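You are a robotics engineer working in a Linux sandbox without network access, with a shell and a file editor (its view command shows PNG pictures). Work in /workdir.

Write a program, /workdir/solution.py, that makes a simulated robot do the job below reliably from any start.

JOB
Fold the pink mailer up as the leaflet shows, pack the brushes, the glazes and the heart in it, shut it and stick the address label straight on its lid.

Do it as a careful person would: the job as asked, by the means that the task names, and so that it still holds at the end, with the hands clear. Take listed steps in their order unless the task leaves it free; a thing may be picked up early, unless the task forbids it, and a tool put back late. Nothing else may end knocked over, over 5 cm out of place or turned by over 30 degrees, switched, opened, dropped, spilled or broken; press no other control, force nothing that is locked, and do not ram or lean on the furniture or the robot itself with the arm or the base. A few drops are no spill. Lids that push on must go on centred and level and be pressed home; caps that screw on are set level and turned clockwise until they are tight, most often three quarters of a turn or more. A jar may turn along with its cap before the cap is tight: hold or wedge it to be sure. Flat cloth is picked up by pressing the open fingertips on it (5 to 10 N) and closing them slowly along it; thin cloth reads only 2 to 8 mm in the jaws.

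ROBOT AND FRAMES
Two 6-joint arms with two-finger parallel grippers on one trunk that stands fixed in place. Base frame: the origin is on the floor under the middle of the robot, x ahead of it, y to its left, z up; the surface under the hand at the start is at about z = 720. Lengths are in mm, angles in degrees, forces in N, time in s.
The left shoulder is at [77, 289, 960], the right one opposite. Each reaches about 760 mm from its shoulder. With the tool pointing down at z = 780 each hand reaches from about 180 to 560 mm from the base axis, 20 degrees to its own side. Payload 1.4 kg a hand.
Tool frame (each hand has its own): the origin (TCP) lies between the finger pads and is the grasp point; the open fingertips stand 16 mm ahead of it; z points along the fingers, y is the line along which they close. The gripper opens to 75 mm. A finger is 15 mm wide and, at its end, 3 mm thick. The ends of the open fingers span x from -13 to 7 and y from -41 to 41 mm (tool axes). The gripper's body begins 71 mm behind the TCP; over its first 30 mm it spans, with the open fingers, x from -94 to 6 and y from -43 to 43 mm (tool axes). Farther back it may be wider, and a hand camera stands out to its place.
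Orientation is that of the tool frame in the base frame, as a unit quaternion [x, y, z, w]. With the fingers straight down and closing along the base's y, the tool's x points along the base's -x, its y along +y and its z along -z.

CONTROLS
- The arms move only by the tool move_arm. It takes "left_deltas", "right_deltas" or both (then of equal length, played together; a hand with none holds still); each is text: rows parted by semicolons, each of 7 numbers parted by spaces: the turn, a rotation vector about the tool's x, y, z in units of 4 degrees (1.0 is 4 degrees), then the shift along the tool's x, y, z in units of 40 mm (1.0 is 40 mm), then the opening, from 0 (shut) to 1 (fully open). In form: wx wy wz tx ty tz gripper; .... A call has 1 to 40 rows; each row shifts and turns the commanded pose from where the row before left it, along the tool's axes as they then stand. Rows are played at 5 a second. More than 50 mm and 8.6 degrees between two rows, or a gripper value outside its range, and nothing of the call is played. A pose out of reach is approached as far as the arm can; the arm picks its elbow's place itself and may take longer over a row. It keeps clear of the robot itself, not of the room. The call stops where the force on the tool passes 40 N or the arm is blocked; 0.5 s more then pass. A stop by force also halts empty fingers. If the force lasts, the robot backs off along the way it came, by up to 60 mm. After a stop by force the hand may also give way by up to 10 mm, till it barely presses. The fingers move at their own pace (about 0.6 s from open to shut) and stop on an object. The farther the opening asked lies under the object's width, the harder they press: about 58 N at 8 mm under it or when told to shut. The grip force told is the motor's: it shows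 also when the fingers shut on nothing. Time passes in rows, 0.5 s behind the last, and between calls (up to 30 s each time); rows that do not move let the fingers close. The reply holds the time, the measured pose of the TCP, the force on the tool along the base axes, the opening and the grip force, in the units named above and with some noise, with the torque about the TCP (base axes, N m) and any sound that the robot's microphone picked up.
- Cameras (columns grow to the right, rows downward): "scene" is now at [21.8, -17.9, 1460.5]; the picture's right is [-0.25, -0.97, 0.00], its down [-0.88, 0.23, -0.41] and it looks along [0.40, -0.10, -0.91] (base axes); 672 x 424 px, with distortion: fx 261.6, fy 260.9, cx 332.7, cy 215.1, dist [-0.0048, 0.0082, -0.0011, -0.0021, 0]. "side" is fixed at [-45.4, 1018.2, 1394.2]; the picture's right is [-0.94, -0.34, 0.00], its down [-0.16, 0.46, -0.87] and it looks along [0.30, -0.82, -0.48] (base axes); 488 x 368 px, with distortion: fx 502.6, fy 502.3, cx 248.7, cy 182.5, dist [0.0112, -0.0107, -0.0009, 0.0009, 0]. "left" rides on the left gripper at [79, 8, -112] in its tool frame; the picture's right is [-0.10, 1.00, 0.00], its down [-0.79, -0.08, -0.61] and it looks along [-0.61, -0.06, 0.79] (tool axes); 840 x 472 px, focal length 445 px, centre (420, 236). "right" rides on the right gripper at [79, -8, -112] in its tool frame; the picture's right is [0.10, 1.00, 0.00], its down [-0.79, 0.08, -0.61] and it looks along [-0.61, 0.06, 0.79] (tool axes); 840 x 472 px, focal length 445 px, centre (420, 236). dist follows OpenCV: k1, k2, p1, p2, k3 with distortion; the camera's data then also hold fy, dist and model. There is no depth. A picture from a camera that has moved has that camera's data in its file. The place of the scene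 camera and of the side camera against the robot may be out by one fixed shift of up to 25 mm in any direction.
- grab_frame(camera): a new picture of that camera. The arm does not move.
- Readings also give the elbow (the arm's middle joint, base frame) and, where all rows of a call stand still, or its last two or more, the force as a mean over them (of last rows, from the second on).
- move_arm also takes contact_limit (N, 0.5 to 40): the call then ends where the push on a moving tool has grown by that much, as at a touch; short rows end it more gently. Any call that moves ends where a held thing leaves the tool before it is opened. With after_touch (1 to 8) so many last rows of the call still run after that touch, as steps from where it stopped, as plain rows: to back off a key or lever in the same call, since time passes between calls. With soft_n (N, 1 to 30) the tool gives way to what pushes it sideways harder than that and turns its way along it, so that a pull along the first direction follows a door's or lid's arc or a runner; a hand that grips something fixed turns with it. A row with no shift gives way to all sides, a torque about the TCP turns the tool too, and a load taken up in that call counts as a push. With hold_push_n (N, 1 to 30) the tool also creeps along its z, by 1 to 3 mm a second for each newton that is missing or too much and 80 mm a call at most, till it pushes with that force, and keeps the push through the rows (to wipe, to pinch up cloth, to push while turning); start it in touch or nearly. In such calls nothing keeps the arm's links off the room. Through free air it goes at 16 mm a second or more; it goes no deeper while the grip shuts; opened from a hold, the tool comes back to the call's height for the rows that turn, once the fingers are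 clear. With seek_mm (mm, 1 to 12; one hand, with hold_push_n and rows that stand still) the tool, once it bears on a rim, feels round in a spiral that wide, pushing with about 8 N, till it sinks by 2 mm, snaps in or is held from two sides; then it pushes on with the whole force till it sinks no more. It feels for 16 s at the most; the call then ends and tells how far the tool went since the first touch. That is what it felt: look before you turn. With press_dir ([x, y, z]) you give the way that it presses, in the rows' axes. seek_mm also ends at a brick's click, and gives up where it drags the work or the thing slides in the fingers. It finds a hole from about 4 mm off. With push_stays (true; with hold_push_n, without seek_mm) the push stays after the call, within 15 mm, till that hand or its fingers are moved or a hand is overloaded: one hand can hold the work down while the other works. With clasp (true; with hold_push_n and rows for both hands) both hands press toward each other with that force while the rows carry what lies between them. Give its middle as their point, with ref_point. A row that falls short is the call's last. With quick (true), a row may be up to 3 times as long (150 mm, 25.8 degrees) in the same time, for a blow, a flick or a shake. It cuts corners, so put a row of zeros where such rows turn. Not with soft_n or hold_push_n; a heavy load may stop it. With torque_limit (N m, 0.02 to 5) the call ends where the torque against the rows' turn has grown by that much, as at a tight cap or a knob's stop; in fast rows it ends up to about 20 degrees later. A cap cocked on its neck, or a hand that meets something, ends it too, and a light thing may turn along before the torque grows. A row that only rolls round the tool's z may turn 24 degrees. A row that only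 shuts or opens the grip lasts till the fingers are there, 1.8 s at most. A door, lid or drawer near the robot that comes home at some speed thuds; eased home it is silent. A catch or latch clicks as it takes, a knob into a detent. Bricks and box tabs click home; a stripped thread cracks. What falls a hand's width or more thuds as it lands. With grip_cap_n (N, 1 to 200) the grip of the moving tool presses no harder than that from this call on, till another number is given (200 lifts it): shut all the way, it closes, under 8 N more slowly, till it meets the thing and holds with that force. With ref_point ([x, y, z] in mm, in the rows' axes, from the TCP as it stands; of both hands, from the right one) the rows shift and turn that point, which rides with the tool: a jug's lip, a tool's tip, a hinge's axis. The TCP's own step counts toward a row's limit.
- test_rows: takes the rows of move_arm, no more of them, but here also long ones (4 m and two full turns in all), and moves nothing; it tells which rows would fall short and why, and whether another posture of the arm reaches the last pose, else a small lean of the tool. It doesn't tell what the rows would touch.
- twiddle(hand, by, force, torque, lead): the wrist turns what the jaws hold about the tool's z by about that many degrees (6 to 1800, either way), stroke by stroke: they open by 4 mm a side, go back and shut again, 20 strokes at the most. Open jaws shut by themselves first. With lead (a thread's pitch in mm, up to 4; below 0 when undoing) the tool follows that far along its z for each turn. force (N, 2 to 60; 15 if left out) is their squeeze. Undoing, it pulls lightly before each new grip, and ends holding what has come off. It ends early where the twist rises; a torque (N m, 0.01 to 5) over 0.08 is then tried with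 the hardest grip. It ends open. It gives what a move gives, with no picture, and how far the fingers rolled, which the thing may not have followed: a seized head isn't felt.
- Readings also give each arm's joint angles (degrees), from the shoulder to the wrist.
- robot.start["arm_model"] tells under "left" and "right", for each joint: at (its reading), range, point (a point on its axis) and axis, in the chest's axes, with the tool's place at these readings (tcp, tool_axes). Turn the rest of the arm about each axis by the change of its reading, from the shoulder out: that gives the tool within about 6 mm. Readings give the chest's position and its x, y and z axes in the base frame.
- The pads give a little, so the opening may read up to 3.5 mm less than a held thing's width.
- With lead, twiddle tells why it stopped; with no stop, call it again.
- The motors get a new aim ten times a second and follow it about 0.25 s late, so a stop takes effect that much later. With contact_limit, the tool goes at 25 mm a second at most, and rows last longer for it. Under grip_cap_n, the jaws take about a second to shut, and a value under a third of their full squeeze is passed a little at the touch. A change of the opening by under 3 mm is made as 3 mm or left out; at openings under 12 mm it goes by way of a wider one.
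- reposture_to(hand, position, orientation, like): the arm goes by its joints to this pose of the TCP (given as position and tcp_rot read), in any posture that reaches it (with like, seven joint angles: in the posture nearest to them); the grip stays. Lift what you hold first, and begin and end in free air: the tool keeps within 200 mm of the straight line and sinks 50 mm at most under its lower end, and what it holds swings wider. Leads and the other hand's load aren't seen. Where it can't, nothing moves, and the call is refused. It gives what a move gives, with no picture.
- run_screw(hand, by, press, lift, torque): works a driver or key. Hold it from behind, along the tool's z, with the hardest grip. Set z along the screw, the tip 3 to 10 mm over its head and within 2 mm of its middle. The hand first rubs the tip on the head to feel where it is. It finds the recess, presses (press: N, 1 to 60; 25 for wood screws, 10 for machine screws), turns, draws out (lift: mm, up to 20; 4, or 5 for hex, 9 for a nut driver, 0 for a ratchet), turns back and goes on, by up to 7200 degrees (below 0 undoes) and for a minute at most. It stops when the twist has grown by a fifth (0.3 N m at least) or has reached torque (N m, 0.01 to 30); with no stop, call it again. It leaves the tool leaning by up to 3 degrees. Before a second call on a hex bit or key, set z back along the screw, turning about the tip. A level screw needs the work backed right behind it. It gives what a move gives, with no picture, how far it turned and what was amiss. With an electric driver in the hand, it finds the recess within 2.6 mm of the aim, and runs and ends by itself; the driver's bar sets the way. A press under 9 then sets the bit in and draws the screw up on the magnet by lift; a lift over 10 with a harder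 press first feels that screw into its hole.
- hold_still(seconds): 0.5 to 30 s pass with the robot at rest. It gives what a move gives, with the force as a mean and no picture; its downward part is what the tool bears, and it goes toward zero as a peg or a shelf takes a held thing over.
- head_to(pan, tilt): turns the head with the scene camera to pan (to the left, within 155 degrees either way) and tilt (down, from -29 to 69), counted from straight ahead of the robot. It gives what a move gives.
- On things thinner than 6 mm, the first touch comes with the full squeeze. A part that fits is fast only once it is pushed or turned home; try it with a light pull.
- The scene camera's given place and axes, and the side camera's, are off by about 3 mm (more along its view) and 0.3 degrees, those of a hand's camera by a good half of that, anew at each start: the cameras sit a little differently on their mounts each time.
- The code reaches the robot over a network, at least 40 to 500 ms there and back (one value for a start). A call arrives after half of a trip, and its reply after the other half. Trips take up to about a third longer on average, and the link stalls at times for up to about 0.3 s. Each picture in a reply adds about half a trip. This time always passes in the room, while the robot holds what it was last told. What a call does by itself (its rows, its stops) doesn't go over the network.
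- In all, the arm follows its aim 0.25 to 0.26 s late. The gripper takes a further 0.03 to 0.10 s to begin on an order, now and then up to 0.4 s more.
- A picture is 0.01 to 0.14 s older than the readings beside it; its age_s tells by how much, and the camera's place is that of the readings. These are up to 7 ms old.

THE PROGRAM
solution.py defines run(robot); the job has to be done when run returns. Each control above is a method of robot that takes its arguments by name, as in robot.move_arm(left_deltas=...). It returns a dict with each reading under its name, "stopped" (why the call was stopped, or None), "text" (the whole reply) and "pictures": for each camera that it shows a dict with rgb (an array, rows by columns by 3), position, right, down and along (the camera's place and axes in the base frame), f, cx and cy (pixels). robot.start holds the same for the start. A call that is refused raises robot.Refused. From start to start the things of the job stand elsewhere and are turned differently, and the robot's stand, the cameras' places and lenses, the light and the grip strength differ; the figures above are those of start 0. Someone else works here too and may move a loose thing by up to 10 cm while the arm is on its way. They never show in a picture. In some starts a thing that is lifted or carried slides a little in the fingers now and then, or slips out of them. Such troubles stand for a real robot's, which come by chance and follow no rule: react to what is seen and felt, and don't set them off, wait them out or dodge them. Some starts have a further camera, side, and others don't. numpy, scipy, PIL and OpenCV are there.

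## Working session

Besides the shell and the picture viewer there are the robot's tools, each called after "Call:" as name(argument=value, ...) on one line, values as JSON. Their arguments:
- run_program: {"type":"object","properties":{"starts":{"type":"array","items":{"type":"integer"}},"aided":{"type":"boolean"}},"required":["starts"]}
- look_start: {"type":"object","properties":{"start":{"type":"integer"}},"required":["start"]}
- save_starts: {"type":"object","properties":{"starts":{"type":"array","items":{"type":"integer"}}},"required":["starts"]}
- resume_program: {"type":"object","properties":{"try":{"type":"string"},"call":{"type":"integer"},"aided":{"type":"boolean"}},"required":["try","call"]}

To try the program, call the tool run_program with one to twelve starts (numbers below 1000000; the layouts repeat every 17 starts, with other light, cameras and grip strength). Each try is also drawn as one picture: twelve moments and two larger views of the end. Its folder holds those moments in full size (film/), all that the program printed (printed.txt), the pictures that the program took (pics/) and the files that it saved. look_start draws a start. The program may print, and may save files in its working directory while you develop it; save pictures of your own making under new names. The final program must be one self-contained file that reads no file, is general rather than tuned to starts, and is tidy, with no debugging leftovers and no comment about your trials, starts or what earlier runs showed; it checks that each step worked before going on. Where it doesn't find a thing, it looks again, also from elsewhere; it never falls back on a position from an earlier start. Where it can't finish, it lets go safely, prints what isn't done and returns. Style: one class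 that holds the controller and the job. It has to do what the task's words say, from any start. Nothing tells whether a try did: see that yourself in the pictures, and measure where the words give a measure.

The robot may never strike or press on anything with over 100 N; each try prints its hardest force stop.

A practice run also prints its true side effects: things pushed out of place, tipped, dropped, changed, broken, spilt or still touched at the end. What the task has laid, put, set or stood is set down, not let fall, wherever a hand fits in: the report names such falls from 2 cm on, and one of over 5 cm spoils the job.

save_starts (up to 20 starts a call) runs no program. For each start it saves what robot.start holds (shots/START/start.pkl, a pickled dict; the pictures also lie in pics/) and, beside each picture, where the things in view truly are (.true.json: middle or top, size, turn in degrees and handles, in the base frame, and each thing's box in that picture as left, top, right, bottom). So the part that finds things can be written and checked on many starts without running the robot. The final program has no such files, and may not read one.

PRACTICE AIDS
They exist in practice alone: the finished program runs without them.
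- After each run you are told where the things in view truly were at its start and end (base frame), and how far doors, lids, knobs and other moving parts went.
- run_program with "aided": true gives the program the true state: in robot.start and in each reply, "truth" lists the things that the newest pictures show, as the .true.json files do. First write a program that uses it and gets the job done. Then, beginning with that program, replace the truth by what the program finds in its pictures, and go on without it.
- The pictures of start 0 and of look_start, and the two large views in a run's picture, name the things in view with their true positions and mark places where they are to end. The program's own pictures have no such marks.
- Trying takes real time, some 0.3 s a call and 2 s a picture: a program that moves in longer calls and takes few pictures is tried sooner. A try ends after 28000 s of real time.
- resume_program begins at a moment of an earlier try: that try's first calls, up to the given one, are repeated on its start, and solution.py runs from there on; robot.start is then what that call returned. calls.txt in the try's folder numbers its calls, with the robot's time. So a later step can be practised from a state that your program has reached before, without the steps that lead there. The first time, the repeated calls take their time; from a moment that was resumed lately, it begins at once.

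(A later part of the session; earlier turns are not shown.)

```bash
cd /workdir && cat dev/c3_move.py dev/c4_plan.py
```

```text
    # ------------------------------------------------------------ motion

    def resync(self, hand):
        """Takes the place where the arm stands as its aim."""
        arm = self.arms[hand]
        arm.command, arm.goal, arm.aim = arm.read, self.tool(hand), arm.q.copy()
        arm.trim, arm.drag, arm.push, arm.bearing = np.zeros(6), np.zeros(6), np.zeros(3), np.array([1.5, 0, TIP])

    def realign(self, hand):
        """In free air a hand stands where it is told to: if it does not, a stop has shifted the commanded pose."""
        arm = self.arms[hand]
        if np.linalg.norm(self.miss(hand)) > 9:
            arm.command, arm.aim, arm.trim = self.chain(hand, arm.q + arm.drag * FRICTION)[0], arm.q, np.zeros(6)
            self.drive({hand: [self.joints_for(hand, arm.goal)[0]]}, pushes={hand: np.zeros(3)})

    def command_for(self, hand, q, push):
        """The pose to command so that the joints come to q and the fingertips push with a force."""
        arm = self.arms[hand]
        arm.drag = np.clip(arm.drag + (q - arm.aim) * 4, -1, 1)
        arm.aim, arm.push = q, push
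        T, points, axes = self.chain(hand, q)
        torque = (np.cross(apply(T, arm.bearing) - points, push) * axes).sum(1) / 1000
        return self.chain(hand, q + arm.trim + arm.drag * FRICTION + np.degrees(torque / STIFFNESS))[0]

    def drive(self, aims, grips=None, pushes=None, ramp=False, **options):
        """Leads the arms through lists of joint angles; all begin and end together."""
        count = max(max(len(qs), int(np.linalg.norm((pushes or {}).get(hand, 0) - self.arms[hand].push) / 3.5) * (hand in (pushes or {})))
                    for hand, qs in aims.items())
        commands, openings = {}, {}
        for hand, qs in aims.items():
            arm = self.arms[hand]
            qs = np.array([arm.aim, *qs])
            qs = np.array([np.interp(np.linspace(0, 1, count + 1), np.linspace(0, 1, len(qs)), q) for q in qs.T]).T
            push = np.linspace(arm.push, (pushes or {}).get(hand, arm.push), count + 1)
            commands[hand] = [self.command_for(hand, q, force) for q, force in zip(qs[1:], push[1:])]
            grip = (grips or {}).get(hand, arm.grip)
            openings[hand], arm.grip = np.linspace(arm.grip if ramp else grip, grip, count + 1)[1:], grip
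        rows = {hand: [] for hand in aims}
        for k in range(count):
            parts = max(len(between(self.arms[hand].command, commands[hand][k], 45, 8)) for hand in aims)
            for hand in aims:
                arm = self.arms[hand]
                for part in range(parts, 0, -1):
                    command = blend(arm.command, commands[hand][k], 1 / part)
                    D, arm.command = inverse(arm.command) @ command, command
                    row = (*rotvec(D[:3, :3]) / 4, *D[:3, 3] / 40, openings[hand][k])
                    rows[hand].append(' '.join(f'{v:.5f}' for v in row))
        return all(self.send({hand: r[k:k + 40] for hand, r in rows.items()}, **options)
                   for k in range(0, len(next(iter(rows.values()))), 40))

    def send(self, rows, firm=True, **options):
        self.take(self.robot.move_arm(**{hand + '_deltas': '; '.join(r) for hand, r in rows.items()}, **options))
        if self.reply['stopped'] or 'out of reach' in self.reply['text']:
            for hand in rows:
                self.resync(hand)
            if firm:
                raise Failed('an arm was stopped: ' + str(self.reply['stopped'] or 'out of reach'))
            return False
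        return True

    def play(self, paths, grips=None, pushes=None, step=15.0, swing=4.0, **options):
        """Leads hands straight from pose to pose."""
        aims = {}
        for hand, path in paths.items():
            goals = [self.arms[hand].goal]
            for T in path:
                goals += between(goals[-1], T, step, swing)
            aims[hand], margins = zip(*[self.joints_for(hand, T) for T in goals[1:]])
            if min(margins) < -0.5:
                raise Failed(f'the {hand} arm cannot reach {goals[-1][:3, 3].round()}')
        for hand, path in paths.items():
            self.arms[hand].goal = path[-1]
        return self.drive(aims, grips, pushes, **options)

    def move(self, hand, *path, opening=None, push=None, **options):
        """Moves one hand. Where card that springs out of the jaws cuts the move short, it is taken up again."""
        arm = self.arms[hand]
        path, push = path or [arm.goal], np.array(arm.push if push is None else push, float)
        for _ in range(4):
            if self.play({hand: path}, None if opening is None else {hand: opening / 75}, {hand: push}, **options):
                return True
            if 'left the tool' not in self.reply['text']:
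                break
            path = path[-1:]
        return False

    def miss(self, hand):
        """How far the fingertips are from their goal, in the mailer's axes."""
        return self.box()[:3, :3].T @ (apply(self.tool(hand), [0, 0, TIP]) - apply(self.arms[hand].goal, [0, 0, TIP]))

    def settle(self, *hands, within=1.0, tries=3):
        """Takes out what friction, sag and light loads leave between the hands and their goals."""
        for _ in range(tries):
            aims = {}
            for hand in hands:
                arm = self.arms[hand]
                if np.linalg.norm(self.miss(hand)) > within:
                    arm.aim = self.joints_for(hand, arm.goal)[0]
                    short = arm.aim - arm.q
                    turned = (np.abs(short) > 0.12) & (short * arm.drag < 0)
                    arm.trim = np.clip(arm.trim + np.where(turned, 0, short), -2.5, 2.5)
                    arm.drag = np.where(turned, np.sign(short), arm.drag)
                    aims[hand] = [arm.aim]
            if not aims:
                return
            self.drive(aims)

    # ------------------------------------------------------------ planning

    def balls(self, hand, q, opening):
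        """Centres and radii of balls that cover a hand and its forearm, and their z in the tool's frame."""
        T, p, axes = self.chain(hand, q)
        shape = np.vstack([hand_shape(opening), self.arms[hand].cargo])
        centres = shape[:, :3] @ np.swapaxes(T[..., :3, :3], -1, -2) + T[..., None, :3, 3]
        motor = p[..., 4, :] - 40 * SIDE[hand] * axes[..., 4, :]
        arm = [p[..., 4, :], motor, *np.linspace(p[..., 3, :], p[..., 2, :], 6)]
        return (np.concatenate([centres, np.stack(arm, -2)], -2), np.r_[shape[:, 3], 36, 34, 42, 38, 38, 40, 44, 50],
                np.r_[shape[:, 2], np.full(len(arm), -200)])

    def true_joints(self, hand, T):
        """The joint angles that an arm without errors would need for true poses, and the margin left."""
        errors = self.x[ERRORS[hand]]
        base, more = self.flaws(hand, errors, np.array([0, -5, -1, -0.5, 0, 0]))
        q, margin = self.solve(hand, inverse(base) @ T)
        limits = self.arms[hand].limits + more[:, None]
        return q, np.minimum(margin + 3, np.minimum(q - limits[:, 0], limits[:, 1] - q).min(-1))

    def occupied(self, hand, poses, opening):
        """Balls (x, y, z, radius) that cover a hand at true poses."""
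        centres, radii, _ = self.balls(hand, self.true_joints(hand, np.array(poses))[0], opening)
        centres = apply(self.flaws(hand, self.x[ERRORS[hand]], np.zeros(6))[0], centres)
        return np.concatenate([np.c_[c, radii] for c in centres])

    def clearance(self, hand, q, opening, folds=None, touch=False, ignore=(), avoid=None):
        """How freely a hand stands at these joint angles: 0 is in touch, 1 and more is ample room.

        With `touch` the fingertips may touch the mailer ('card') or the table too ('all').
        `avoid` holds the balls of the other arm.
        """
        centres, radii, z = self.balls(hand, q, opening)
        centres = apply(self.flaws(hand, self.x[ERRORS[hand]], np.zeros(6))[0], centres)
        wanted = np.clip(2 + 0.11 * (TIP - z), 2 if touch else 5, 14)
        gap = centres[..., 2] - TABLE
        box = (folds or {}).get('box', self.box())
        for name, T in panel_poses({**self.angles(), **(folds or {})}).items():
            if name not in ignore:
                HULLS[name].T = box @ T
                gap = np.minimum(gap, distance(HULLS[name], centres))
        if touch:
            gap[..., z > 5] = 99 if touch == 'all' else centres[..., z > 5, 2] - TABLE
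        for name, solid in {**self.things, 'plate': PLATE}.items():
            if name not in ignore:
                gap = np.minimum(gap, distance(solid, centres))
        if avoid is None:
            other = HANDS[1 - HANDS.index(hand)]
            avoid = self.occupied(other, [self.arms[other].goal], self.arms[other].grip * 75)
        near = np.flatnonzero(((avoid[:, :3] + avoid[:, 3:] + 95 > centres.min((0, 1)))
                               & (avoid[:, :3] - avoid[:, 3:] - 95 < centres.max((0, 1)))).all(1))
        for part in np.array_split(near, 1 + len(near) // 100) if len(near) else ():
            apart = cdist(centres.reshape(-1, 3), avoid[part, :3]) - avoid[part, 3]
            gap = np.minimum(gap, apart.min(1).reshape(gap.shape) - 28)
        return ((gap - radii) / wanted).min(-1)

    def choose(self, hand, plan, ranges, stages, merit=None, avoid=None, start=None, least=0.15, jumps=None):
        """The values for which a plan's poses are in reach and have the most room.

        `plan` turns values into one pose for each stage. A range is (lowest, preferred, highest).
        A stage holds the arguments of `clearance`. `merit` rates values on the same scale as room.
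        """
        low, liked, high = np.array(ranges, float).T
        span = np.maximum(high - low, 1e-6)
        values = low + span * self.random.random((100 * len(low), len(low)))
        values[0] = liked if start is None else start
        kept = []
        for spread in np.geomspace(0.2, 0.015, 2 * len(low)):
            q, margin = self.true_joints(hand, np.array([plan(*v) for v in values]))
            jump = np.abs(np.diff(q, axis=1))[:, jumps or slice(None)].max((1, 2), initial=0)
            room = np.minimum(margin.min(1) / 8, (100 - jump) / 8)
            if merit:
                room = np.minimum(room, [merit(*v) for v in values])
            worth = np.argsort(-room)[:150]
            room[np.setdiff1d(np.arange(len(room)), worth)] = -99
            for k, stage in enumerate(stages):
                room[worth] = np.minimum(room[worth], self.clearance(hand, q[worth, k], avoid=avoid, **stage))
            score = np.minimum(room, 1 + 0.03 * np.minimum(room, 3)) - 0.8 * (((values - liked) / span) ** 2).sum(1)
            kept = sorted(kept + list(zip(score, room, values.tolist())), reverse=True)[:5]
            values = np.array([v for _, _, v in kept]).repeat(12, 0)
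            values = np.clip(values + spread * span * self.random.normal(size=values.shape), low, high)
        self.room = kept[0][1]
        if self.room < least:
            raise Failed(f'there is no room for the {hand} hand')
        return kept[0][2]

    def go(self, hand, T, opening=None):
        """Takes a hand to a true pose by a way that is clear."""
        arm = self.arms[hand]
        self.realign(hand)
        openings = {arm.grip * 75, arm.grip * 75 if opening is None else opening}
        ends = self.true_joints(hand, np.array([arm.goal, T]))[0]

        def steps(poses):
            qs, margins = self.true_joints(hand, np.array(poses))
            way = [qs[:1]]
            for a, b in zip(qs, qs[1:]):
                way.append(np.linspace(a, b, 2 + int(np.abs((b - a) * [1, 1, 1, 0.6, 0.5, 0.3]).max() / 1.5))[1:])
            return np.concatenate(way), margins[1:-1].min(initial=99)

        def room(qs):
            return np.min([self.clearance(hand, qs, o) for o in openings], 0)

        def routes():
            yield []
            for lift in (40, 90, 160):
                up = pose([0, 0, lift])
                yield from ([up @ T], [up @ arm.goal], [up @ arm.goal, up @ T])
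            back = pose([0, 0, -50])
            for via in ([], [self.rest_pose(hand)]):
                yield from (via + [T @ back], [arm.goal @ back] + via, [arm.goal @ back] + via + [T @ back])
            for _ in range(120):
                a, b = (nudge(np.r_[self.random.normal(0, 45, 3), self.random.normal(0, 8, 3)]) for _ in 'ab')
                up = pose([0, 0, self.random.uniform(0, 120)])
                yield [up @ arm.goal @ a, up @ T @ b]

        enough, best = min(0.9, room(ends).min() - 0.1), (-99, None)
        for via in routes():
            qs, margin = steps([arm.goal, *via, T])
            if margin > 4:
                best = max(best, (room(qs).min(), qs), key=lambda found: found[0])
                if best[0] >= enough:
                    break
        if best[0] < min(0.1, enough):
            raise Failed(f'there is no clear way for the {hand} hand')
        base = self.flaws(hand, self.x[ERRORS[hand]], np.zeros(6))[0]
        goals = base @ self.chain(hand, best[1][2:-1:2])[0]
        arm.goal, arm.trim = T, arm.trim * 0.5
        self.drive({hand: [self.joints_for(hand, G)[0] for G in (*goals, T)]},
                   None if opening is None else {hand: opening / 75})
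        self.realign(hand)

    @staticmethod
    def rest_pose(hand):
        return pose([300, -SIDE[hand] * 420, 950], DOWN)

    def rest(self, *hands):
        for hand in hands:
            self.go(hand, self.rest_pose(hand))

    def look(self, hand, point, way, far=(120, 160, 280), slack=25):
        """A picture of a point by a hand's camera, taken about along a direction."""
        heading, lean = np.degrees(np.arctan2(way[1], way[0])), np.degrees(np.arctan2(np.hypot(*way[:2]), -way[2]))

        def plan(heading, lean, roll, far):
            return [pose(point, rz(heading) @ tilted(lean, 0, 0) @ rz(roll)) @ pose([0, 0, -far], ry(25)) @ pose([-79, 0, 112])]

        ranges = [heading + np.array([-slack, 0, slack]), lean + np.array([-slack, 0, slack]), (-180, 0, 180), far]
        self.go(hand, plan(*self.choose(hand, plan, ranges, [dict(opening=75)], least=0.5))[0], 75)
        return self.shot(hand)

    def survey(self):
        """Finds the blank, and measures the errors of both arms against it."""
        self.play({hand: [self.rest_pose(hand)] for hand in HANDS}, step=40, swing=7)
        cam = self.shot('scene')
        score, place = self.search_blank(cam)
        for i, spread in enumerate((30, 30, 4)):
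            self.assume(i, place[i], spread)
        self.track([cam])
        for hand in HANDS:
            centre = apply(self.box(), [0, 30, 0])
            heading = np.degrees(np.arctan2(*(centre - self.arms[hand].base)[1::-1]))
            for swing, lean, roll, back in ((0, 15, 0, 170), (-25, 35, 50, 180), (25, 35, -50, 180), (0, 5, 0, 130)):
                def plan(lean, back):
                    return [pose(centre, rz(heading + swing) @ tilted(lean, 0, 0) @ rz(roll)) @ pose([0, 0, -back])]

                values = self.choose(hand, plan, [(0, lean, 65), (120, back, 300)], [dict(opening=75)])
                self.go(hand, plan(*values)[0], 75)
                self.track([self.shot(hand)])
            self.rest(hand)
```

```bash
cd /workdir && cat dev/c5_fold.py
```

```text
    # ------------------------------------------------------------ folding

    def crease(self, name, folds=None):
        """The true frame of a crease, as it is fixed in the parent panel."""
        return self.box() @ panel_poses({**self.angles(), **(folds or {})})[PANELS[name][0]] @ crease_frame(name)

    @staticmethod
    def straddle(grip, inset, roll, opening):
        """The pose with one fingertip on the card, `inset` inside a crease, and the other one out over the panel."""
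        R = ry(grip.lean) @ DOWN @ rz(180 * (grip.flip > 0))
        lowest = min(apply(pose(R=R), [(7, 0, TIP), (-4, 0, TIP)]), key=lambda p: p[2])
        foot = [grip.along, -inset, CARD / 2 + 2.5 * np.sin(np.radians(roll))]
        return grip.frame @ pose(foot, rx(roll)) @ pose(np.array([0, opening / 2, 0]) - lowest, R)

    def pry_grip(self, hand, name):
        """Where along a crease, and how tilted, a hand can pry a panel up."""
        corners = apply(inverse(crease_frame(name)), [(*p, 0) for p in PANELS[name][3]])
        width = corners[:, 1].max()
        edge = corners[corners[:, 1] > width - 0.5, 0]
        ends = (edge.min() + 12, edge.max() - 12)
        if name == 'front':
            ends = (25, ends[1]) if hand == 'left' else (ends[0], -25)
        frame = self.crease(name)

        def grip(along, lean, flip, roll):
            return SimpleNamespace(hand=hand, frame=frame, width=width, along=along, lean=lean, flip=flip, roll=roll)

        def plan(*values):
            g = grip(*values)
            poses = [self.straddle(g, 5, roll, 75) for roll in (0, g.roll / 2, g.roll)]
            return [pose([0, 0, 65]) @ poses[0], *poses]

        own = [name] + [child for child in CREASES if PANELS[child][0] == name]
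        ranges = [(ends[0], np.mean(ends), ends[1]), (-40, 0, 40), (-1, 0, 1), (32, 44, 44)]
        return grip(*self.choose(hand, plan, ranges, [dict(opening=75, touch='all', ignore=own)] * 4))

    def finger(self, grip, which):
        """Where the pinning (1) or the working (-1) fingertip is, in the frame of the crease."""
        y = which * (1 if grip.flip > 0 else -1) * self.arms[grip.hand].opening / 2
        return apply(inverse(grip.frame) @ self.tool(grip.hand), [1.5, y, TIP])

    def rock(self, grip, inset, rolls, gap, load=1.0, lift=0.0, **options):
        """Rolls the hand about the pinning fingertip. `gap` is the jaws' width by then."""
        arm = self.arms[grip.hand]
        arm.bearing = np.array([1.5, (1 if grip.flip > 0 else -1) * gap / 2 * load, TIP])
        stages = np.linspace((rolls[0], arm.opening), (rolls[1], gap), 5)[1:]
        self.move(grip.hand, *[pose([0, 0, lift]) @ self.straddle(grip, inset, *stage) for stage in stages], **options)

    def land(self, grip, inset, roll, gap, force, load):
        """Sets the pinning fingertip down."""
        T = self.straddle(grip, inset, roll, gap)
        self.move(grip.hand, pose([0, 0, 5]) @ T, opening=gap, step=8, grip_cap_n=200)
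        self.settle(grip.hand, tries=2)
        self.move(grip.hand, T, step=3)
        self.rock(grip, inset, (roll, roll), gap, load, push=[0, 0, -force])

    def take_off(self, grip, inset):
        self.rock(grip, inset, (grip.roll, grip.roll), 75, opening=75, push=[0, 0, 0])
        self.rock(grip, inset, (grip.roll, 2), 75, lift=7)

    def pry(self, grip):
        """Lifts a panel that lies flat: the working finger feels its way to the edge and takes it along by friction."""
        hand, arm, gap = grip.hand, self.arms[grip.hand], grip.width + 7
        self.land(grip, 2, -2.5, gap, 4, 0)
        self.say('down', hand)
        self.rock(grip, 11, (-2.5, -2.5), gap, 0, push=-2.5 * grip.frame[:3, 1] - [0, 0, 4])
        self.say('swept', hand)
        inset = -self.finger(grip, 1)[1]
        self.rock(grip, inset, (-2.5, -2.5), gap, 0.4, push=[0, 0, -16])
        self.move(hand, opening=0, grip_cap_n=8)
        self.say('shut', hand)
        grip.frame = grip.frame @ pose([0, self.finger(grip, -1)[1] - grip.width, 0])
        gap, inset = arm.opening, -self.finger(grip, 1)[1]
        self.rock(grip, inset, (-2.5, grip.roll), gap)
        self.say('rolled', hand)
        held = arm.opening > max(gap - 15, 0.7 * grip.width)
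        self.take_off(grip, inset)
        self.say('back', hand)
        return held

    def start_fold(self, hand, name):
        """Breaks a crease with one hand, so that the panel stands off the table."""
        arm, grip = self.arms[hand], self.pry_grip(hand, name)
        self.note('pry', hand, name, [grip.along, grip.lean, grip.flip, grip.roll])
        self.go(hand, pose([0, 0, 65]) @ self.straddle(grip, 5, 0, 75), 75)
        self.loosen(2, 0.7)
        self.track([self.shot(hand)])
        grip.frame = self.crease(name)
        done = any(self.pry(grip) for _ in range(3))
        arm.bearing = np.array([1.5, 0, TIP])
        self.move(hand, pose([0, 0, 60]) @ arm.goal, step=10, grip_cap_n=200)
        self.expect({name: 15}, 4)
        self.say('off', hand)
        return done

    def hold(self, hand, states, avoid, force=14, span=(-20, 50, 70), opening=60):
        """Presses the floor down with open fingers, clear of the panels in these states and of the other hand."""
        def plan(x, y, heading, lean):
            T = self.standing(rz(heading) @ tilted(lean, 0, 0), apply(self.box(), [x, y, CARD]))
            return [pose([0, 0, 30]) @ T] + [T] * len(states)

        s = SIDE[hand]
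        ranges = [np.sort(np.multiply(span, s)), (-35, 0, 35), (-150, 50 * s, 150), (-45, 10, 55)]
        stages = [dict(opening=opening)] + [dict(opening=opening, touch='all', folds=state) for state in states]
        values = self.choose(hand, plan, ranges, stages, avoid=avoid)
        self.note('hold', hand, values)
        above, T = plan(*values)[:2]
        self.go(hand, above, opening)
        self.move(hand, T, step=6)
        self.move(hand, push=[0, 0, -force])
        self.say('held', hand)

    @staticmethod
    def standing(R, point):
        """The pose in which the lowest corner of the fingertips is on a point."""
        return pose(point - min(apply(pose(R=R), [(7, 0, TIP), (-4, 0, TIP)]), key=lambda p: p[2]), R)

    def let_go(self, hand):
        self.move(hand, push=[0, 0, 0])
        self.move(hand, pose([0, 0, 30]) @ self.arms[hand].goal, step=10)
        self.rest(hand)

    def contact(self, name, state, stretch, depth=16, upper=False):
        """Where a panel can be pushed: under a stretch of its edge, with the fingertips up to `depth` from it."""
        frame = self.box() @ panel_poses({**self.angles(), **state})[name]
        R = frame[:3, :3] @ crease_frame(name)[:3, :3]
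        return SimpleNamespace(name=name, state=state, depth=depth, out=R[:, 1], way=R[:, 2] * (-1 if upper else 1),
                               ends=apply(frame, [(*p, CARD * upper) for p in stretch]))

    @staticmethod
    def touching(contact, share, R):
        """The pose in which the shut fingers, turned by R, touch a panel at a contact."""
        p = (SHUT_TIP - [1.5, 0, TIP]) @ R.T
        out, high = p @ contact.out, p @ contact.way
        edge = [1 - share, share] @ contact.ends
        lag = 14 if contact.way[2] < 0.5 else np.clip(edge[2] - TABLE - 6, 3, 14)
        depth = out[high > lag].min(initial=contact.depth)
        tip = edge - depth * contact.out - high[out <= depth + 1e-6].max(initial=0) * contact.way
        return pose(tip - R @ [1.5, 0, TIP] - np.clip(10 - depth, 0, 5) * contact.out, R), depth

    def push_plan(self, hand, contacts, liked, back=30, ignore=()):
        """The shut fingers push through these contacts and then give way again. `liked` are their first and last tilts."""
        def plan(share, twist, more, *tilts):
            poses = []
            for contact, part in zip(contacts, np.linspace(0, 1, len(contacts))):
                poses.append(self.touching(contact, share, tilted(*[1 - part, part] @ np.reshape(tilts, (2, 2)), twist + part * more))[0])
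            near = pose(7 * contacts[0].out - contacts[0].way) @ poses[0]
            off = pose(-back * contacts[-1].way) @ poses[-1]
            return [near @ pose([0, 0, -35]), near, *poses, off, off @ pose([0, 0, -35])]

        def merit(share, twist, more, *tilts):
            return (self.touching(contacts[0], share, tilted(*tilts[:2], twist))[1] + 2) / 7

        ranges = [(0, 0.5, 1), (-200, 30 * SIDE[hand], 200), (-90, 0, 90)]
        ranges += [(-65, v, 65) for x, y in liked for v in self.box()[:2, :2] @ [x, y]]
        stages = [dict(opening=0, touch='card', folds=c.state, ignore=[c.name, *ignore])
                  for c in (*contacts[:1] * 2, *contacts, *contacts[-1:] * 2)]
        return plan, ranges, stages, merit

    def push_over(self, hand, name, angles, stretch, liked, holder=True):
        """Pushes a raised panel over with shut fingers while the other hand holds the floor down."""
        states = [{name: angle} for angle in angles]
        plan, ranges, stages, merit = self.push_plan(hand, [self.contact(name, s, stretch) for s in states], liked)
        values = self.choose(hand, plan, ranges, stages, merit)
        self.note('push', hand, name, values)
        path = plan(*values)
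        if holder:
            self.hold(OTHER[hand], states[::2], self.occupied(hand, path, 0), 20)
        self.go(hand, path[0], 0)
        self.move(hand, path[1], step=6)
        self.settle(hand, tries=1)
        self.say('near', hand)
        for state, T in zip(states, path[2:-2]):
            contact = self.contact(name, state, stretch)
            slope = np.degrees(np.arcsin(np.clip(-T[:3, 2] @ contact.out, -1, 1)))
            bite = 4.0 * np.clip((70 - slope) / 30, 0, 1) * (state[name] < 70)
            self.move(hand, T, push=contact.way * spring(name, state[name]) / 45 - bite * contact.out, step=8)
            self.say('%d' % state[name], hand)
        self.move(hand, push=contact.way * 8)
        self.take(self.robot.hold_still(seconds=2))
        self.say('pressed', hand)
        self.move(hand, *path[-2:], push=[0, 0, 0], step=8)
        self.say('off', hand)

    def pinch_path(self, hand, name, states, spot, heading, ignore=(), least=0.15):
        """The poses in which the fingers come down over a panel, take it by its faces and lead it through these states.

        `spot` and `heading` are the ranges of the pads' place and of the fingers' direction in the flat blank.
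        """
        frames = [state.get('box', self.box()) @ panel_poses({**self.angles(), **state})[name] for state in ({}, *states)]

        def plan(u, v, angle, flip, askew, tipped):
            pads = pose([u, v, CARD / 2], rz(angle) @ ry(90) @ rz(90 if flip > 0 else -90))
            tool = pose([2, 0, 10 - TIP])
            over = frames[0] @ pads @ nudge([0, 0, 0, tipped, 0, askew]) @ tool
            return [over @ pose([0, 0, -45]), over] + [frame @ pads @ tool for frame in frames[1:]]

        stages = [dict(opening=PINCH)] * 2 + [
            dict(opening=CARD, touch='card', folds=state, ignore=[name, *ignore]) for state in states]
        values = self.choose(hand, plan, [*spot, heading, (-1, 0, 1), (-40, 0, 40), (-20, 0, 20)], stages, least=least)
        self.note('pinch', hand, name, values)
        return plan(*values)

    def pinch(self, hand, above, T, first):
        """Takes a panel between the fingers. Returns whether it is there."""
        self.go(hand, above, PINCH)
        self.move(hand, T, step=8)
        self.move(hand, first, opening=10, ramp=True, step=4, swing=6)
        self.settle(hand, tries=1)
        self.move(hand, opening=0)
        self.say('pinched', hand)
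        return self.arms[hand].opening > 0.6

    def unpinch(self, hand):
        self.move(hand, opening=24, push=[0, 0, 0])
        self.move(hand, self.arms[hand].goal @ pose([0, 0, -45]), step=10)

    def swing(self, hand, name, states, spot, heading, ignore=(), span=(0, 90, 160)):
        """Bends a standing panel round by its faces, and back to where it will rest."""
        path = self.pinch_path(hand, name, states, spot, heading, ignore)
        if span:
            self.hold(OTHER[hand], states[::2], self.occupied(hand, path, PINCH), span=span)
        self.pinch(hand, *path[:3])
        for state, T in zip(states[1:], path[3:]):
            self.move(hand, T, step=8, swing=6)
            self.say('%d' % state[name], hand)
            if state[name] == max(other[name] for other in states):
                self.take(self.robot.hold_still(seconds=4))
                self.say('held', hand)
        self.unpinch(hand)
        self.expect({name: states[-1][name]}, 5)
        self.say('off', hand)

    @staticmethod
    def ear_handle(name):
        """Where, and from which direction, a back ear can be pinched."""
        s = SIDE[name.split()[0]]
        return [np.sort([133 * s, 136 * s, 139 * s]), (88, 96, 103)], np.sort([-30 * s, 15 * s, 70 * s]) + 90 + 90 * s

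    def drag(self, hand, name, place):
        """Moves the mailer by a standing panel."""
        states = [{'box': blend(self.box(), self.box(place), share)} for share in (0, 0.5, 1)]
        path = self.pinch_path(hand, name, states, *self.ear_handle(name))
        self.pinch(hand, *path[:3])
        self.x[BOX] = place
        self.move(hand, *path[3:], step=10, swing=3)
        self.settle(hand)
        self.say('dragged', hand)
        self.unpinch(hand)
        self.loosen(4, 2)

    def raise_back(self, hand):
        """Raises the back wall by one of its ears, in several goes, and then holds the mailer down by that ear."""
        name = hand + ' back ear'
        for go in range(5):
            now = self.angles()['back']
            for stroke in (66, 56, 46):
                goal = min(now + stroke, 87)
                angles = np.linspace(now, goal, 4)
                try:
                    path = self.pinch_path(hand, name, [{'back': a, name: 92} for a in angles], *self.ear_handle(name),
                                           least=0.15 if stroke == 46 else 0.7)
                    break
                except Failed:
                    if stroke == 46:
                        raise
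            if go == 0:
                self.hold(OTHER[hand], [{}, {'back': 45}, {'back': 90}], self.occupied(hand, path, PINCH), 10, (110, 150, 165))
            self.pinch(hand, *path[:3])
            self.move(hand, *path[3:], push=[0, 0, -2], step=6)
            self.say('raised %d' % goal, hand)
            if goal == 87:
                break
            rest = 0.6 * (goal - 14)
            share = (rest - now) / (goal - now) * 3
            self.move(hand, *path[:2 + int(share):-1], blend(*path[2 + int(share):][:2], share % 1), step=6)
            self.unpinch(hand)
            self.expect({'back': rest}, 3)
            self.say('let go', hand)
        self.move(hand, push=[0, 0, -12])
        self.expect({'back': 87}, 2)
        self.say('down', hand)
        self.let_go(OTHER[hand])

    def astride(self, hand, along, height, lean, flip=-1):
        """The pose with one finger on each side of a rolled side wall, leaning toward the front."""
        s = SIDE[hand]
        R = ry(s * lean) @ DOWN @ rz(180 * (s * flip < 0))
        return self.crease(hand + ' outer') @ pose([-s * along, -3.5, height], R) @ pose([-1.5, 0, -TIP])

    def roll_plan(self, hand):
        """One finger curls a side wall over its ears; the other one then backs the outer wall."""
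        outer, top, inner = (f'{hand} {part}' for part in ('outer', 'top', 'inner'))
        frame, s, begun = self.crease(outer), SIDE[hand], self.angles()[inner]
        curl = [(0, 0, begun, 45), (20, 8, 22, 45), (42, 16, 26, 45), (65, 16, 32, 44), (84, 18, 38, 42),
                (84, 28, 62, 36), (86, 32, 90, 32), (89, 35, 114, 30), (90, 55, 123, 28)]
        states = [{outer: a, top: b, inner: c} for a, b, c, _ in curl]
        contacts = [self.contact(inner, state, [(229.3 * s, 50 * s), (229.3 * s, -50 * s)]) for state in states]
        spots = [apply(inverse(frame), c.ends.mean(0) - (61 - row[3]) * c.out) for c, row in zip(contacts, curl)]

        def layout(first_along, lean, last_lean, roll, most):
            for k, (_, y, z) in enumerate(spots):
                wall = CARD / 2 + 38 / np.tan(np.radians(max(curl[k][0], 1)))
                tilt = [roll, (2 * roll + most) / 3, (roll + 2 * most) / 3, most, most][k] if k < 5 else min(
                    most, np.degrees(np.arctan2(max(z - 42, 0), wall - y)))
                gap = (0, 0, 40, 70)[k] if k < 4 else min(75, (wall - y) / np.cos(np.radians(tilt)))
                R = rx(-tilt) @ ry(s * np.interp(k, (0, 5), (lean, last_lean))) @ DOWN @ rz(180 * (s > 0))
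                along = -s * np.interp(k, (0, 4), (first_along, 26))
                tip = pose([along, y, z], R) @ pose([-1.5, 0, -TIP])
                if k < 3:
                    tip = inverse(frame) @ self.touching(contacts[k], 0.5 + along / 100, frame[:3, :3] @ R)[0]
                yield frame @ pose(rx(-tilt)[:, 1] * gap / 2) @ tip, gap

        def plan(*values):
            poses = [T for T, _ in layout(*values)]
            near = pose(8 * contacts[0].out) @ poses[0]
            return [near @ pose([0, 0, -35]), near, *poses]

        own = [outer, top, inner, hand + ' front ear', hand + ' back ear']
        stages = [dict(opening=gap, touch='card', folds=state, ignore=own) for state, gap in zip(
            [states[0]] * 2 + states, (0, 0, 0, 0, 40, 70, 66, 52, 38, 25, 10))]
        ranges = [(-10, 20, 30), (-30, 10, 45), (15, 38, 48), (15, 45, 52), (50, 58, 62)]
        values = self.choose(hand, plan, ranges, stages)
        self.note('roll', hand, values)
        return plan(*values), [gap for _, gap in layout(*values)], contacts

    def roll(self, hand):
        path, gaps, contacts = self.roll_plan(hand)
        self.go(hand, path[0], 0)
        self.move(hand, path[1], step=6)
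        self.settle(hand, tries=1)
        for k, (T, gap, contact) in enumerate(zip(path[2:], gaps, contacts)):
            push = contact.way * (0.5, 1, 1, 0.5, 0.3, 1, 1.5, 1, 0)[k] - contact.out * (2, 1, 0, 0, 0, 0, 0, 0, 0)[k]
            self.move(hand, T, opening=gap * (k < 8), ramp=True, push=push, step=7, firm=False)
            self.say('roll %d' % k, hand)
        self.take(self.robot.hold_still(seconds=0.5))
        self.say('squeezed', hand)

    def seat(self, hand):
        """Slides down over a rolled wall, presses its ridge with the body of the hand and kneads the tabs home."""
        arm, clicks = self.arms[hand], 0
        self.move(hand, opening=15, firm=False)
        self.move(hand, self.astride(hand, 26, 22, 45), push=[0, 0, -6], step=4, swing=2, firm=False)
        self.say('mid', hand)
        self.move(hand, self.astride(hand, 28, 10, 47), step=3, firm=False)
        self.say('deep', hand)
        arm.bearing = np.array([6, 0, -55.0])
        self.move(hand, push=[0, 0, -18], firm=False)
        self.say('pressed', hand)
        after = 2
        for _ in range(10):
            for opening in (0, 13):
                self.move(hand, opening=opening, firm=False)
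                clicks += self.reply['text'].count('click')
                self.say('knead', hand)
            after -= clicks > 0
            if after < 0:
                break
        return clicks > 0
```

```bash
cd /workdir && cat dev/c6_lid.py dev/c7_pack.py dev/harness.py dev/dry.py
```

```text
    # ------------------------------------------------------------ the lid

    def fold_wing(self, hand):
        """One finger curls a wing forward; the other one then backs the lid, and the two overfold the crease."""
        s, name = SIDE[hand], hand + ' wing'
        frame = self.crease(name) @ pose(R=rz(90 * s))      # x to the right, y up the lid, z toward the tray
        # The wing's angle, the front fingertip's place outside the crease and before the lid, the opening.
        curl = [(0, 36, -14, 20), (10, 36, 12, 30), (35, 30, 34, 45), (60, 19, 42, 55), (90, 0, 40, 52),
                (112, -15, 32, 42), (132, -26, 25, 30), (152, -30, 17, 19.5)]

        def plan(height, lean, askew):
            R = rx(-90) @ rz(90 - 90 * s + s * askew) @ ry(lean) @ DOWN
            poses = [frame @ pose([s * out, 122 + height, ahead], R) @ pose([-7, s * gap / 2, -TIP])
                     for _, out, ahead, gap in curl]
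            return [pose(frame[:3, :3] @ [s * 30, 30, -5]) @ poses[0], *poses, pose(frame[:3, :3] @ [s * 50, 20, 0]) @ poses[3]]

        stages = [dict(opening=gap, touch='card', folds={name: angle}, ignore=[name, 'lid'])
                  for angle, _, _, gap in (curl[0], *curl, curl[3])]
        values = self.choose(hand, plan, [(58, 64, 72), (42, 55, 70), (-4, 2, 18)], stages)
        self.note('wing', hand, values)
        path = plan(*values)
        self.hold(OTHER[hand], [{}, {name: 90}, {name: 150}], self.occupied(hand, path, 50), 12, (-10, 25, 60), 30)
        self.go(hand, path[0], curl[0][3])
        for T, (angle, _, _, gap) in zip(path[1:], curl):
            self.move(hand, T, opening=gap, ramp=True, push=frame[:3, 0] * -s * 1.5 * (angle > 50), step=7, firm=False)
            if angle == 0:
                self.settle(hand, tries=1)
            self.say('wing %d' % angle, hand)
        self.take(self.robot.hold_still(seconds=3))
        self.say('held', hand)
        self.snap('scene', 'side')
        for k in (6, 5, 4):
            self.move(hand, path[1 + k], opening=curl[k][3], ramp=True, push=[0, 0, 0], step=10, firm=False)
        self.move(hand, path[-1], step=12)
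        self.expect({name: 90}, 5)
        self.say('off', hand)

    def steady(self, hand, states, avoid=None):
        """Holds the tray down with the shut fingertips on top of a side wall, out of the lid's way."""
        s = SIDE[hand]

        def plan(along, lean):
            T = self.box() @ pose([s * 95, along, 65.5], ry(s * lean) @ rz(90) @ DOWN) @ pose([-1.5, s * 1.5, -TIP])
            return [pose([0, 0, 30]) @ T] + [T] * len(states)

        wall = [f'{hand} {part}' for part in ('outer', 'top', 'inner', 'front ear', 'back ear')]
        stages = [dict(opening=0, touch='card')] + [dict(opening=0, touch='card', folds=state, ignore=wall) for state in states]
        values = self.choose(hand, plan, [(-35, -10, 20), (28, 42, 58)], stages, avoid=avoid)
        self.note('steady', hand, values)
        above, T = plan(*values)[:2]
        self.go(hand, above, 0)
        self.move(hand, pose([0, 0, 4]) @ T, step=8)
        self.settle(hand)
        self.move(hand, T, push=[0, 0, -11])
        self.say('steadied', hand)

    def shut_lid(self, hand):
        """Takes lid and flap between the jaws, bends the flap in past the front wall and presses the lid home."""
        s, open_at = SIDE[hand], 90 - self.angles()['lid']

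        def heading(angle):
            return np.array([0, -np.cos(np.radians(angle)), np.sin(np.radians(angle))])

        def spots(rise, bend):
            """The crease of the flap, and where the fingertips bear on the lid and on the flap."""
            edge = np.array([0, 59, 64.25]) + 114.5 * heading(rise)
            return (edge, edge - (27 if rise < 40 else 22) * heading(rise) + CARD / 2 * heading(rise + 90),
                    edge + 32 * heading(rise - bend) + CARD / 2 * heading(rise - bend + 90))

        steps = []      # the rear fingertip's place, the hand's lean toward the front, the opening, the creases
        for rise, behind in ((open_at, 12), ((open_at + 82) / 2, 2), (82, 1)):
            steps.append((spots(rise, 80)[0] + 22 * heading(-100) + [0, behind, 0], 8, 75, rise, 80))
        steps += [(spots(rise, 80)[1], lean, 75, rise, 80) for rise, lean in ((64, -2), (48, -6), (34, 0))]
        for rise, bend in ((34, 100), (34, 122), (28, 122), (21, 118)):
            _, rear, front = spots(rise, bend)
            steps.append((rear, np.degrees(np.arctan2(*(rear - front)[:0:-1])), np.linalg.norm(rear - front), rise, bend))
        steps += [(spots(rise, 90)[1], lean, gap, rise, 98) for rise, lean, gap in ((19, 18, 50), (16, 4, 62), (8, 2, 64), (1, 2, 64))]

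        def plan(across, outward):
            poses = [self.box() @ pose(rear + [s * across, 0, 0], rx(lean) @ ry(s * outward) @ rz(90 + 90 * s) @ DOWN)
                     @ pose([-1.5, s * gap / 2, -TIP]) for rear, lean, gap, _, _ in steps]
            return [poses[0] @ pose([0, 0, -70]), *poses]

        stages = [dict(opening=gap, touch='card', folds={'lid': 90 - rise, 'flap': bend}, ignore=['lid', 'flap'])
                  for _, _, gap, rise, bend in (steps[0], *steps)]
        values = self.choose(hand, plan, [(10, 30, 45), (0, 20, 35)], stages)
        self.note('shut', hand, values)
        path = plan(*values)
        self.steady(OTHER[hand], [stage['folds'] for stage in stages[1::3]], self.occupied(hand, path[::2], 75))
        self.go(hand, path[0], 75)
        for T, (_, _, gap, rise, bend) in zip(path[1:], steps):
            self.move(hand, T, opening=gap, ramp=True, step=7, firm=False,
                      push=self.box()[:3, :3] @ (heading(rise - 90) * (rise < 100) + np.array([0, 2, -1]) * (bend > 110)))
            if bend == 80 and rise in (open_at, 34):
                self.settle(hand, tries=2)
            self.say('shut %d %d' % (rise, bend), hand)
            if rise in (34, 21):
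                self.snap('side')
        self.move(hand, push=[0, 0, -12])
        self.say('pressed', hand)
        self.move(hand, push=[0, 0, 0])
        self.move(hand, pose([0, 0, 40]) @ self.arms[hand].goal, step=10)
        self.say('off', hand)
        self.let_go(OTHER[hand])

    # ------------------------------------------------------------ packing

    def pack_plan(self, hand, name):
        """The grip on a thing, and its place in the tray, that suit both the picking up and the setting down."""
        good, start = GOODS[name], self.places[name]

        def layout(lean, roll, flip, around):
            R = rx(roll) @ rz(180 * (flip > 0)) @ ry(-lean) @ DOWN
            grip = pose([good.handle, 0, 0], R) @ pose([1, 0, 6 - TIP])
            tips = apply(grip, [(x, y * (good.width / 2 + 5), TIP) for x in (-4, 7) for y in (-1, 1)])
            place = self.box() @ pose([0, good.row, CARD], rz(good.yaw + 180 * (around > 0)))
            return pose([0, 0, 3.5 - tips[:, 2].min()]) @ grip, place

        def plan(*values):
            grip, place = layout(*values)
            return [pose([0, 0, 50]) @ start @ grip, start @ grip, pose([0, 0, 85]) @ place @ grip, place @ grip]

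        wide = min(good.width + 22, 75)
        stages = [dict(opening=wide), dict(opening=wide, ignore=[name, 'board']), dict(opening=good.width),
                  dict(opening=good.width + 7, touch='all', ignore=['floor'])]
        values = self.choose(hand, plan, [(-25, 15, 45), (-20, 0, 20), (-1, 0, 1), (-1, 0, 1)], stages, jumps=(0, 2))
        self.note('pack', hand, name, values)
        return layout(*values)

    def pack(self, hand, name):
        arm, good = self.arms[hand], GOODS[name]
        grip, place = self.pack_plan(hand, name)
        T = self.places[name] @ grip
        self.go(hand, pose([0, 0, 50]) @ T, min(good.width + 22, 75))
        self.move(hand, pose([0, 0, 20]) @ T, step=10)
        self.settle(hand, tries=2)
        self.move(hand, T, step=6)
        self.settle(hand, tries=1)
        self.move(hand, opening=0, grip_cap_n=10)
        self.say('gripped', hand)
        del self.things[name]
        along = np.linspace(-1, 1, 7) * (good.length - good.width) / 2
        arm.cargo = np.c_[apply(inverse(grip), [(x, 0, good.height / 2) for x in along]), np.full(7, good.width / 2)]
        self.move(hand, pose([0, 0, 50]) @ T, step=8)
        self.say('lifted', hand)
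        T = place @ grip
        self.go(hand, pose([0, 0, 85]) @ T)
        self.move(hand, pose([0, 0, 24]) @ T, step=10)
        self.settle(hand, tries=2)
        self.move(hand, T, step=5)
        self.move(hand, push=[0, 0, -2])
        self.say('set', hand)
        self.move(hand, opening=good.width + 7, push=[0, 0, 0], grip_cap_n=200)
        arm.cargo = np.zeros((0, 4))
        self.move(hand, pose([0, 0, 24]) @ T, step=6)
        if good.end:
            back = self.box()[:3, 1]
            first, last = -good.width / 2 - 12, good.end - good.width / 2 - good.row - 4
            spread = 2 * max(last + good.row - 10, 0)
            self.move(hand, pose(first * back + [0, 0, 24]) @ T, opening=0, step=10)
            self.move(hand, pose(first * back + [0, 0, 2]) @ T, step=8)
            self.move(hand, pose((last - spread / 2) * back + [0, 0, 2]) @ T, opening=spread, ramp=True, step=4)
            self.settle(hand, tries=1)
            self.say('nudged', hand)
            self.move(hand, pose(-6 * back + [0, 0, 2]) @ arm.goal, step=6)
        self.move(hand, pose([0, 0, 65]) @ arm.goal, step=12)

import pickle, os, glob, json, time as _time
np.set_printoptions(precision=1, suppress=True, linewidth=190)
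SHORT = {'front wall': 'F', 'back wall': 'B', 'lid': 'L', 'tuck flap': 'T', 'left front ear': 'lfe', 'left back ear': 'lbe', 'right front ear': 'rfe', 'right back ear': 'rbe',
         'left outer wall': 'lo', 'left wall top': 'lt', 'left inner wall': 'li', 'right outer wall': 'ro', 'right wall top': 'rt', 'right inner wall': 'ri', 'left lid wing': 'lw', 'right lid wing': 'rw'}
LONG = {'F': 'front', 'B': 'back', 'L': 'lid', 'T': 'flap', 'lfe': 'left front ear', 'lbe': 'left back ear', 'rfe': 'right front ear', 'rbe': 'right back ear', 'lo': 'left outer', 'lt': 'left top', 'li': 'left inner',
        'ro': 'right outer', 'rt': 'right top', 'ri': 'right inner', 'lw': 'left wing', 'rw': 'right wing'}
class Counter:
    def __init__(s, robot, n=0): s.r, s.n, s.start, s.Refused, s.truth, s.extra = robot, n, robot.start, robot.Refused, {}, []
    def __getattr__(s, k):
        def f(**kw):
            r = getattr(s.r, k)(**kw); s.n += 1
            if r.get('truth'): s.truth.update({t['name']: t for t in r['truth']})
            if k != 'grab_frame' and k != 'test_rows':
                ex = [l for l in r['text'].split('\n') if l and not l.startswith(('left_', 'right_', 'chest', 'head', 'time', 'left joints', 'right joints'))]
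                ex = [l[:260] for l in ex if not l.startswith('stops so far')]
                if ex: print('  !%d' % s.n, ex)
            return r
        return f
class Dev(Packer):
    LOGQ = []
    def send(self, rows, **o):
        return super().send(rows, **o)
    def realign(self, hand):
        if np.linalg.norm(self.miss(hand)) > 9: print('  realign', hand, self.miss(hand))
        super().realign(hand)
    def truth(self):
        T = self.robot.truth; out = []
        for k, v in SHORT.items():
            t = T.get('pink mailer ' + k)
            if t and abs(t['now']) > 1.5: out.append('%s%d' % (v, t['now']))
        m = T.get('pink mailer')
        return (('box%s y%d t%d ' % ([int(v) for v in m['centre']], m['yaw'], m['tilt'])) if m else '') + ' '.join(out)
    def say(self, tag, *hands):
        s = '#%d %s ' % (self.robot.n, tag)
        for h in hands:
            a = self.arms[h]; s += '%s miss%s F%s o%.0f ' % (h[0], self.miss(h), (self.box()[:3, :3].T @ a.force).round().astype(int), a.opening)
        t = self.truth().split(); old = getattr(self, 'told', []); self.told = t
        if t[:5] == old[:5]: t = t[5:]
        print(s + '| ' + ' '.join(w for w in t if w not in old[5:]))
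    def mark(self, name):
        d = {k: v for k, v in self.__dict__.items() if k not in ('robot', 'reply')}
        d['true0'] = getattr(self, 'true0', None)
        pickle.dump((self.robot.n, self.reply['time'], d), open('ck_%s.pkl' % name, 'wb')); print('MARK', name, 'call', self.robot.n)
    @classmethod
    def make(cls, robot, ck=None):
        if ck is None: return cls(Counter(robot))
        n, t, d = pickle.load(open(ck, 'rb')); j = cls.__new__(cls); j.__dict__.update(d); j.robot = Counter(robot, n); j.reply = robot.start
        return j
    def cheat(self, box=False):
        T = self.robot.truth
        for k, v in SHORT.items():
            t = T.get('pink mailer ' + k)
            if t: self.expect({LONG[v]: t['now']}, 0.5)
        for n in ('goods board', 'label feeder', 'brushes', 'glazes', 'heart'):
            if n in T:
                t = T[n]; self.things[n.split()[-1]] = block(pose([*t['centre'][:2], 0], rz(t['yaw'])), *t['size'][:2], *t['foot_top_z']); self.things.pop(n, None) if ' ' in n else 0
                self.__dict__.setdefault('places', {})[n] = pose([*t['centre'][:2], t['foot_top_z'][0]], rz(t['yaw'] - 90 * (n == 'heart')))
        if box:
            t = T['pink mailer']
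            for i, v in enumerate((*t['centre'][:2], t['yaw'])): self.assume(i, v, 1)
    def note(self, *a): print(*[np.array(v) if isinstance(v, list) else v for v in a], 'room %.2f' % self.room)
    def choose(self, hand, plan, ranges, stages, merit=None, avoid=None, start=None, least=0.15, jumps=None):
        v = super().choose(hand, plan, ranges, stages, merit, avoid, start, -1e9, jumps)
        if merit and merit(*v) < 0.9: print('  merit %.2f' % merit(*v))
        if self.room < max(least, getattr(self, 'WHY', 0)): self.why(hand, plan(*v), stages, avoid, v)
        if self.room < least: raise Failed('no room ' + hand)
        return v
    def why(self, hand, poses, stages, avoid, v):
        q, m = self.true_joints(hand, np.array(poses)); out = []
        for k, st in enumerate(stages):
            c = self.clearance(hand, q[k:k + 1], avoid=avoid, **st)[0]; s = '%d:' % k
            if m[k] < 6: s += ' lim%.0f %s' % (m[k], q[k].astype(int))
            if c < 0.7:
                s += ' c%.1f' % c
                for n in [*PANELS, *self.things, 'plate']:
                    if self.clearance(hand, q[k:k + 1], avoid=avoid, **{**st, 'ignore': [*st.get('ignore', ()), n]})[0] > c + 0.01: s += ' ' + n; break
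                else: s += ' arm' if self.clearance(hand, q[k:k + 1], avoid=np.array([[0, 0, 9e3, 1.]]), **st)[0] > c + 0.01 else ' table?'
            if len(s) > 3: out.append(s)
        print('  why', hand, np.array(v), 'room %.2f' % self.room, '; '.join(out))
    def ang(self, short):
        k = [k for k, v in SHORT.items() if v == short][0]; return self.robot.truth['pink mailer ' + k]['now']
    def goods(self):
        m = self.robot.truth['pink mailer']; B = inverse(pose([*m['centre'][:2], 720], rz(m['yaw'])))
        return '; '.join('%s %s y%d t%d' % (n[:3], apply(B, t['centre']), wrap(t['yaw'] - m['yaw']), t['tilt']) for n, t in self.robot.truth.items() if n in (*GOODS, 'address label') and np.abs(apply(B, t['centre'])[:2]).max() < 120)
    def snap(self, *names):
        return [self.robot.grab_frame(camera=n) for n in names]
    def done(self): pickle.dump(Dev.LOGQ, open('logq.pkl', 'wb'))
def run(robot):
    j = Dev.make(robot, CK)
    try: experiment(j)
    except Failed as e:
        import traceback; print('FAILED', e, [(f.name, f.lineno) for f in traceback.extract_tb(e.__traceback__)][1:], 'room', getattr(j, 'room', None)); j.snap('scene'); print(j.truth())
    finally: j.done()
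exec(open('fake.py').read()); exec(open(sys.argv[1]).read())
for n in sys.argv[2:]:
    j=offline(int(n)); j.mark=lambda n:None; j.survey=lambda:None; j.cheat=lambda *a:None; j.pry=lambda g:True; t0=time.time()
    if 'DRY' in globals(): DRY(j)
    try: experiment(j)
    except Failed as e: print('FAILED',e)
    print('-- layout',n,'%.0fs'%(time.time()-t0))
```

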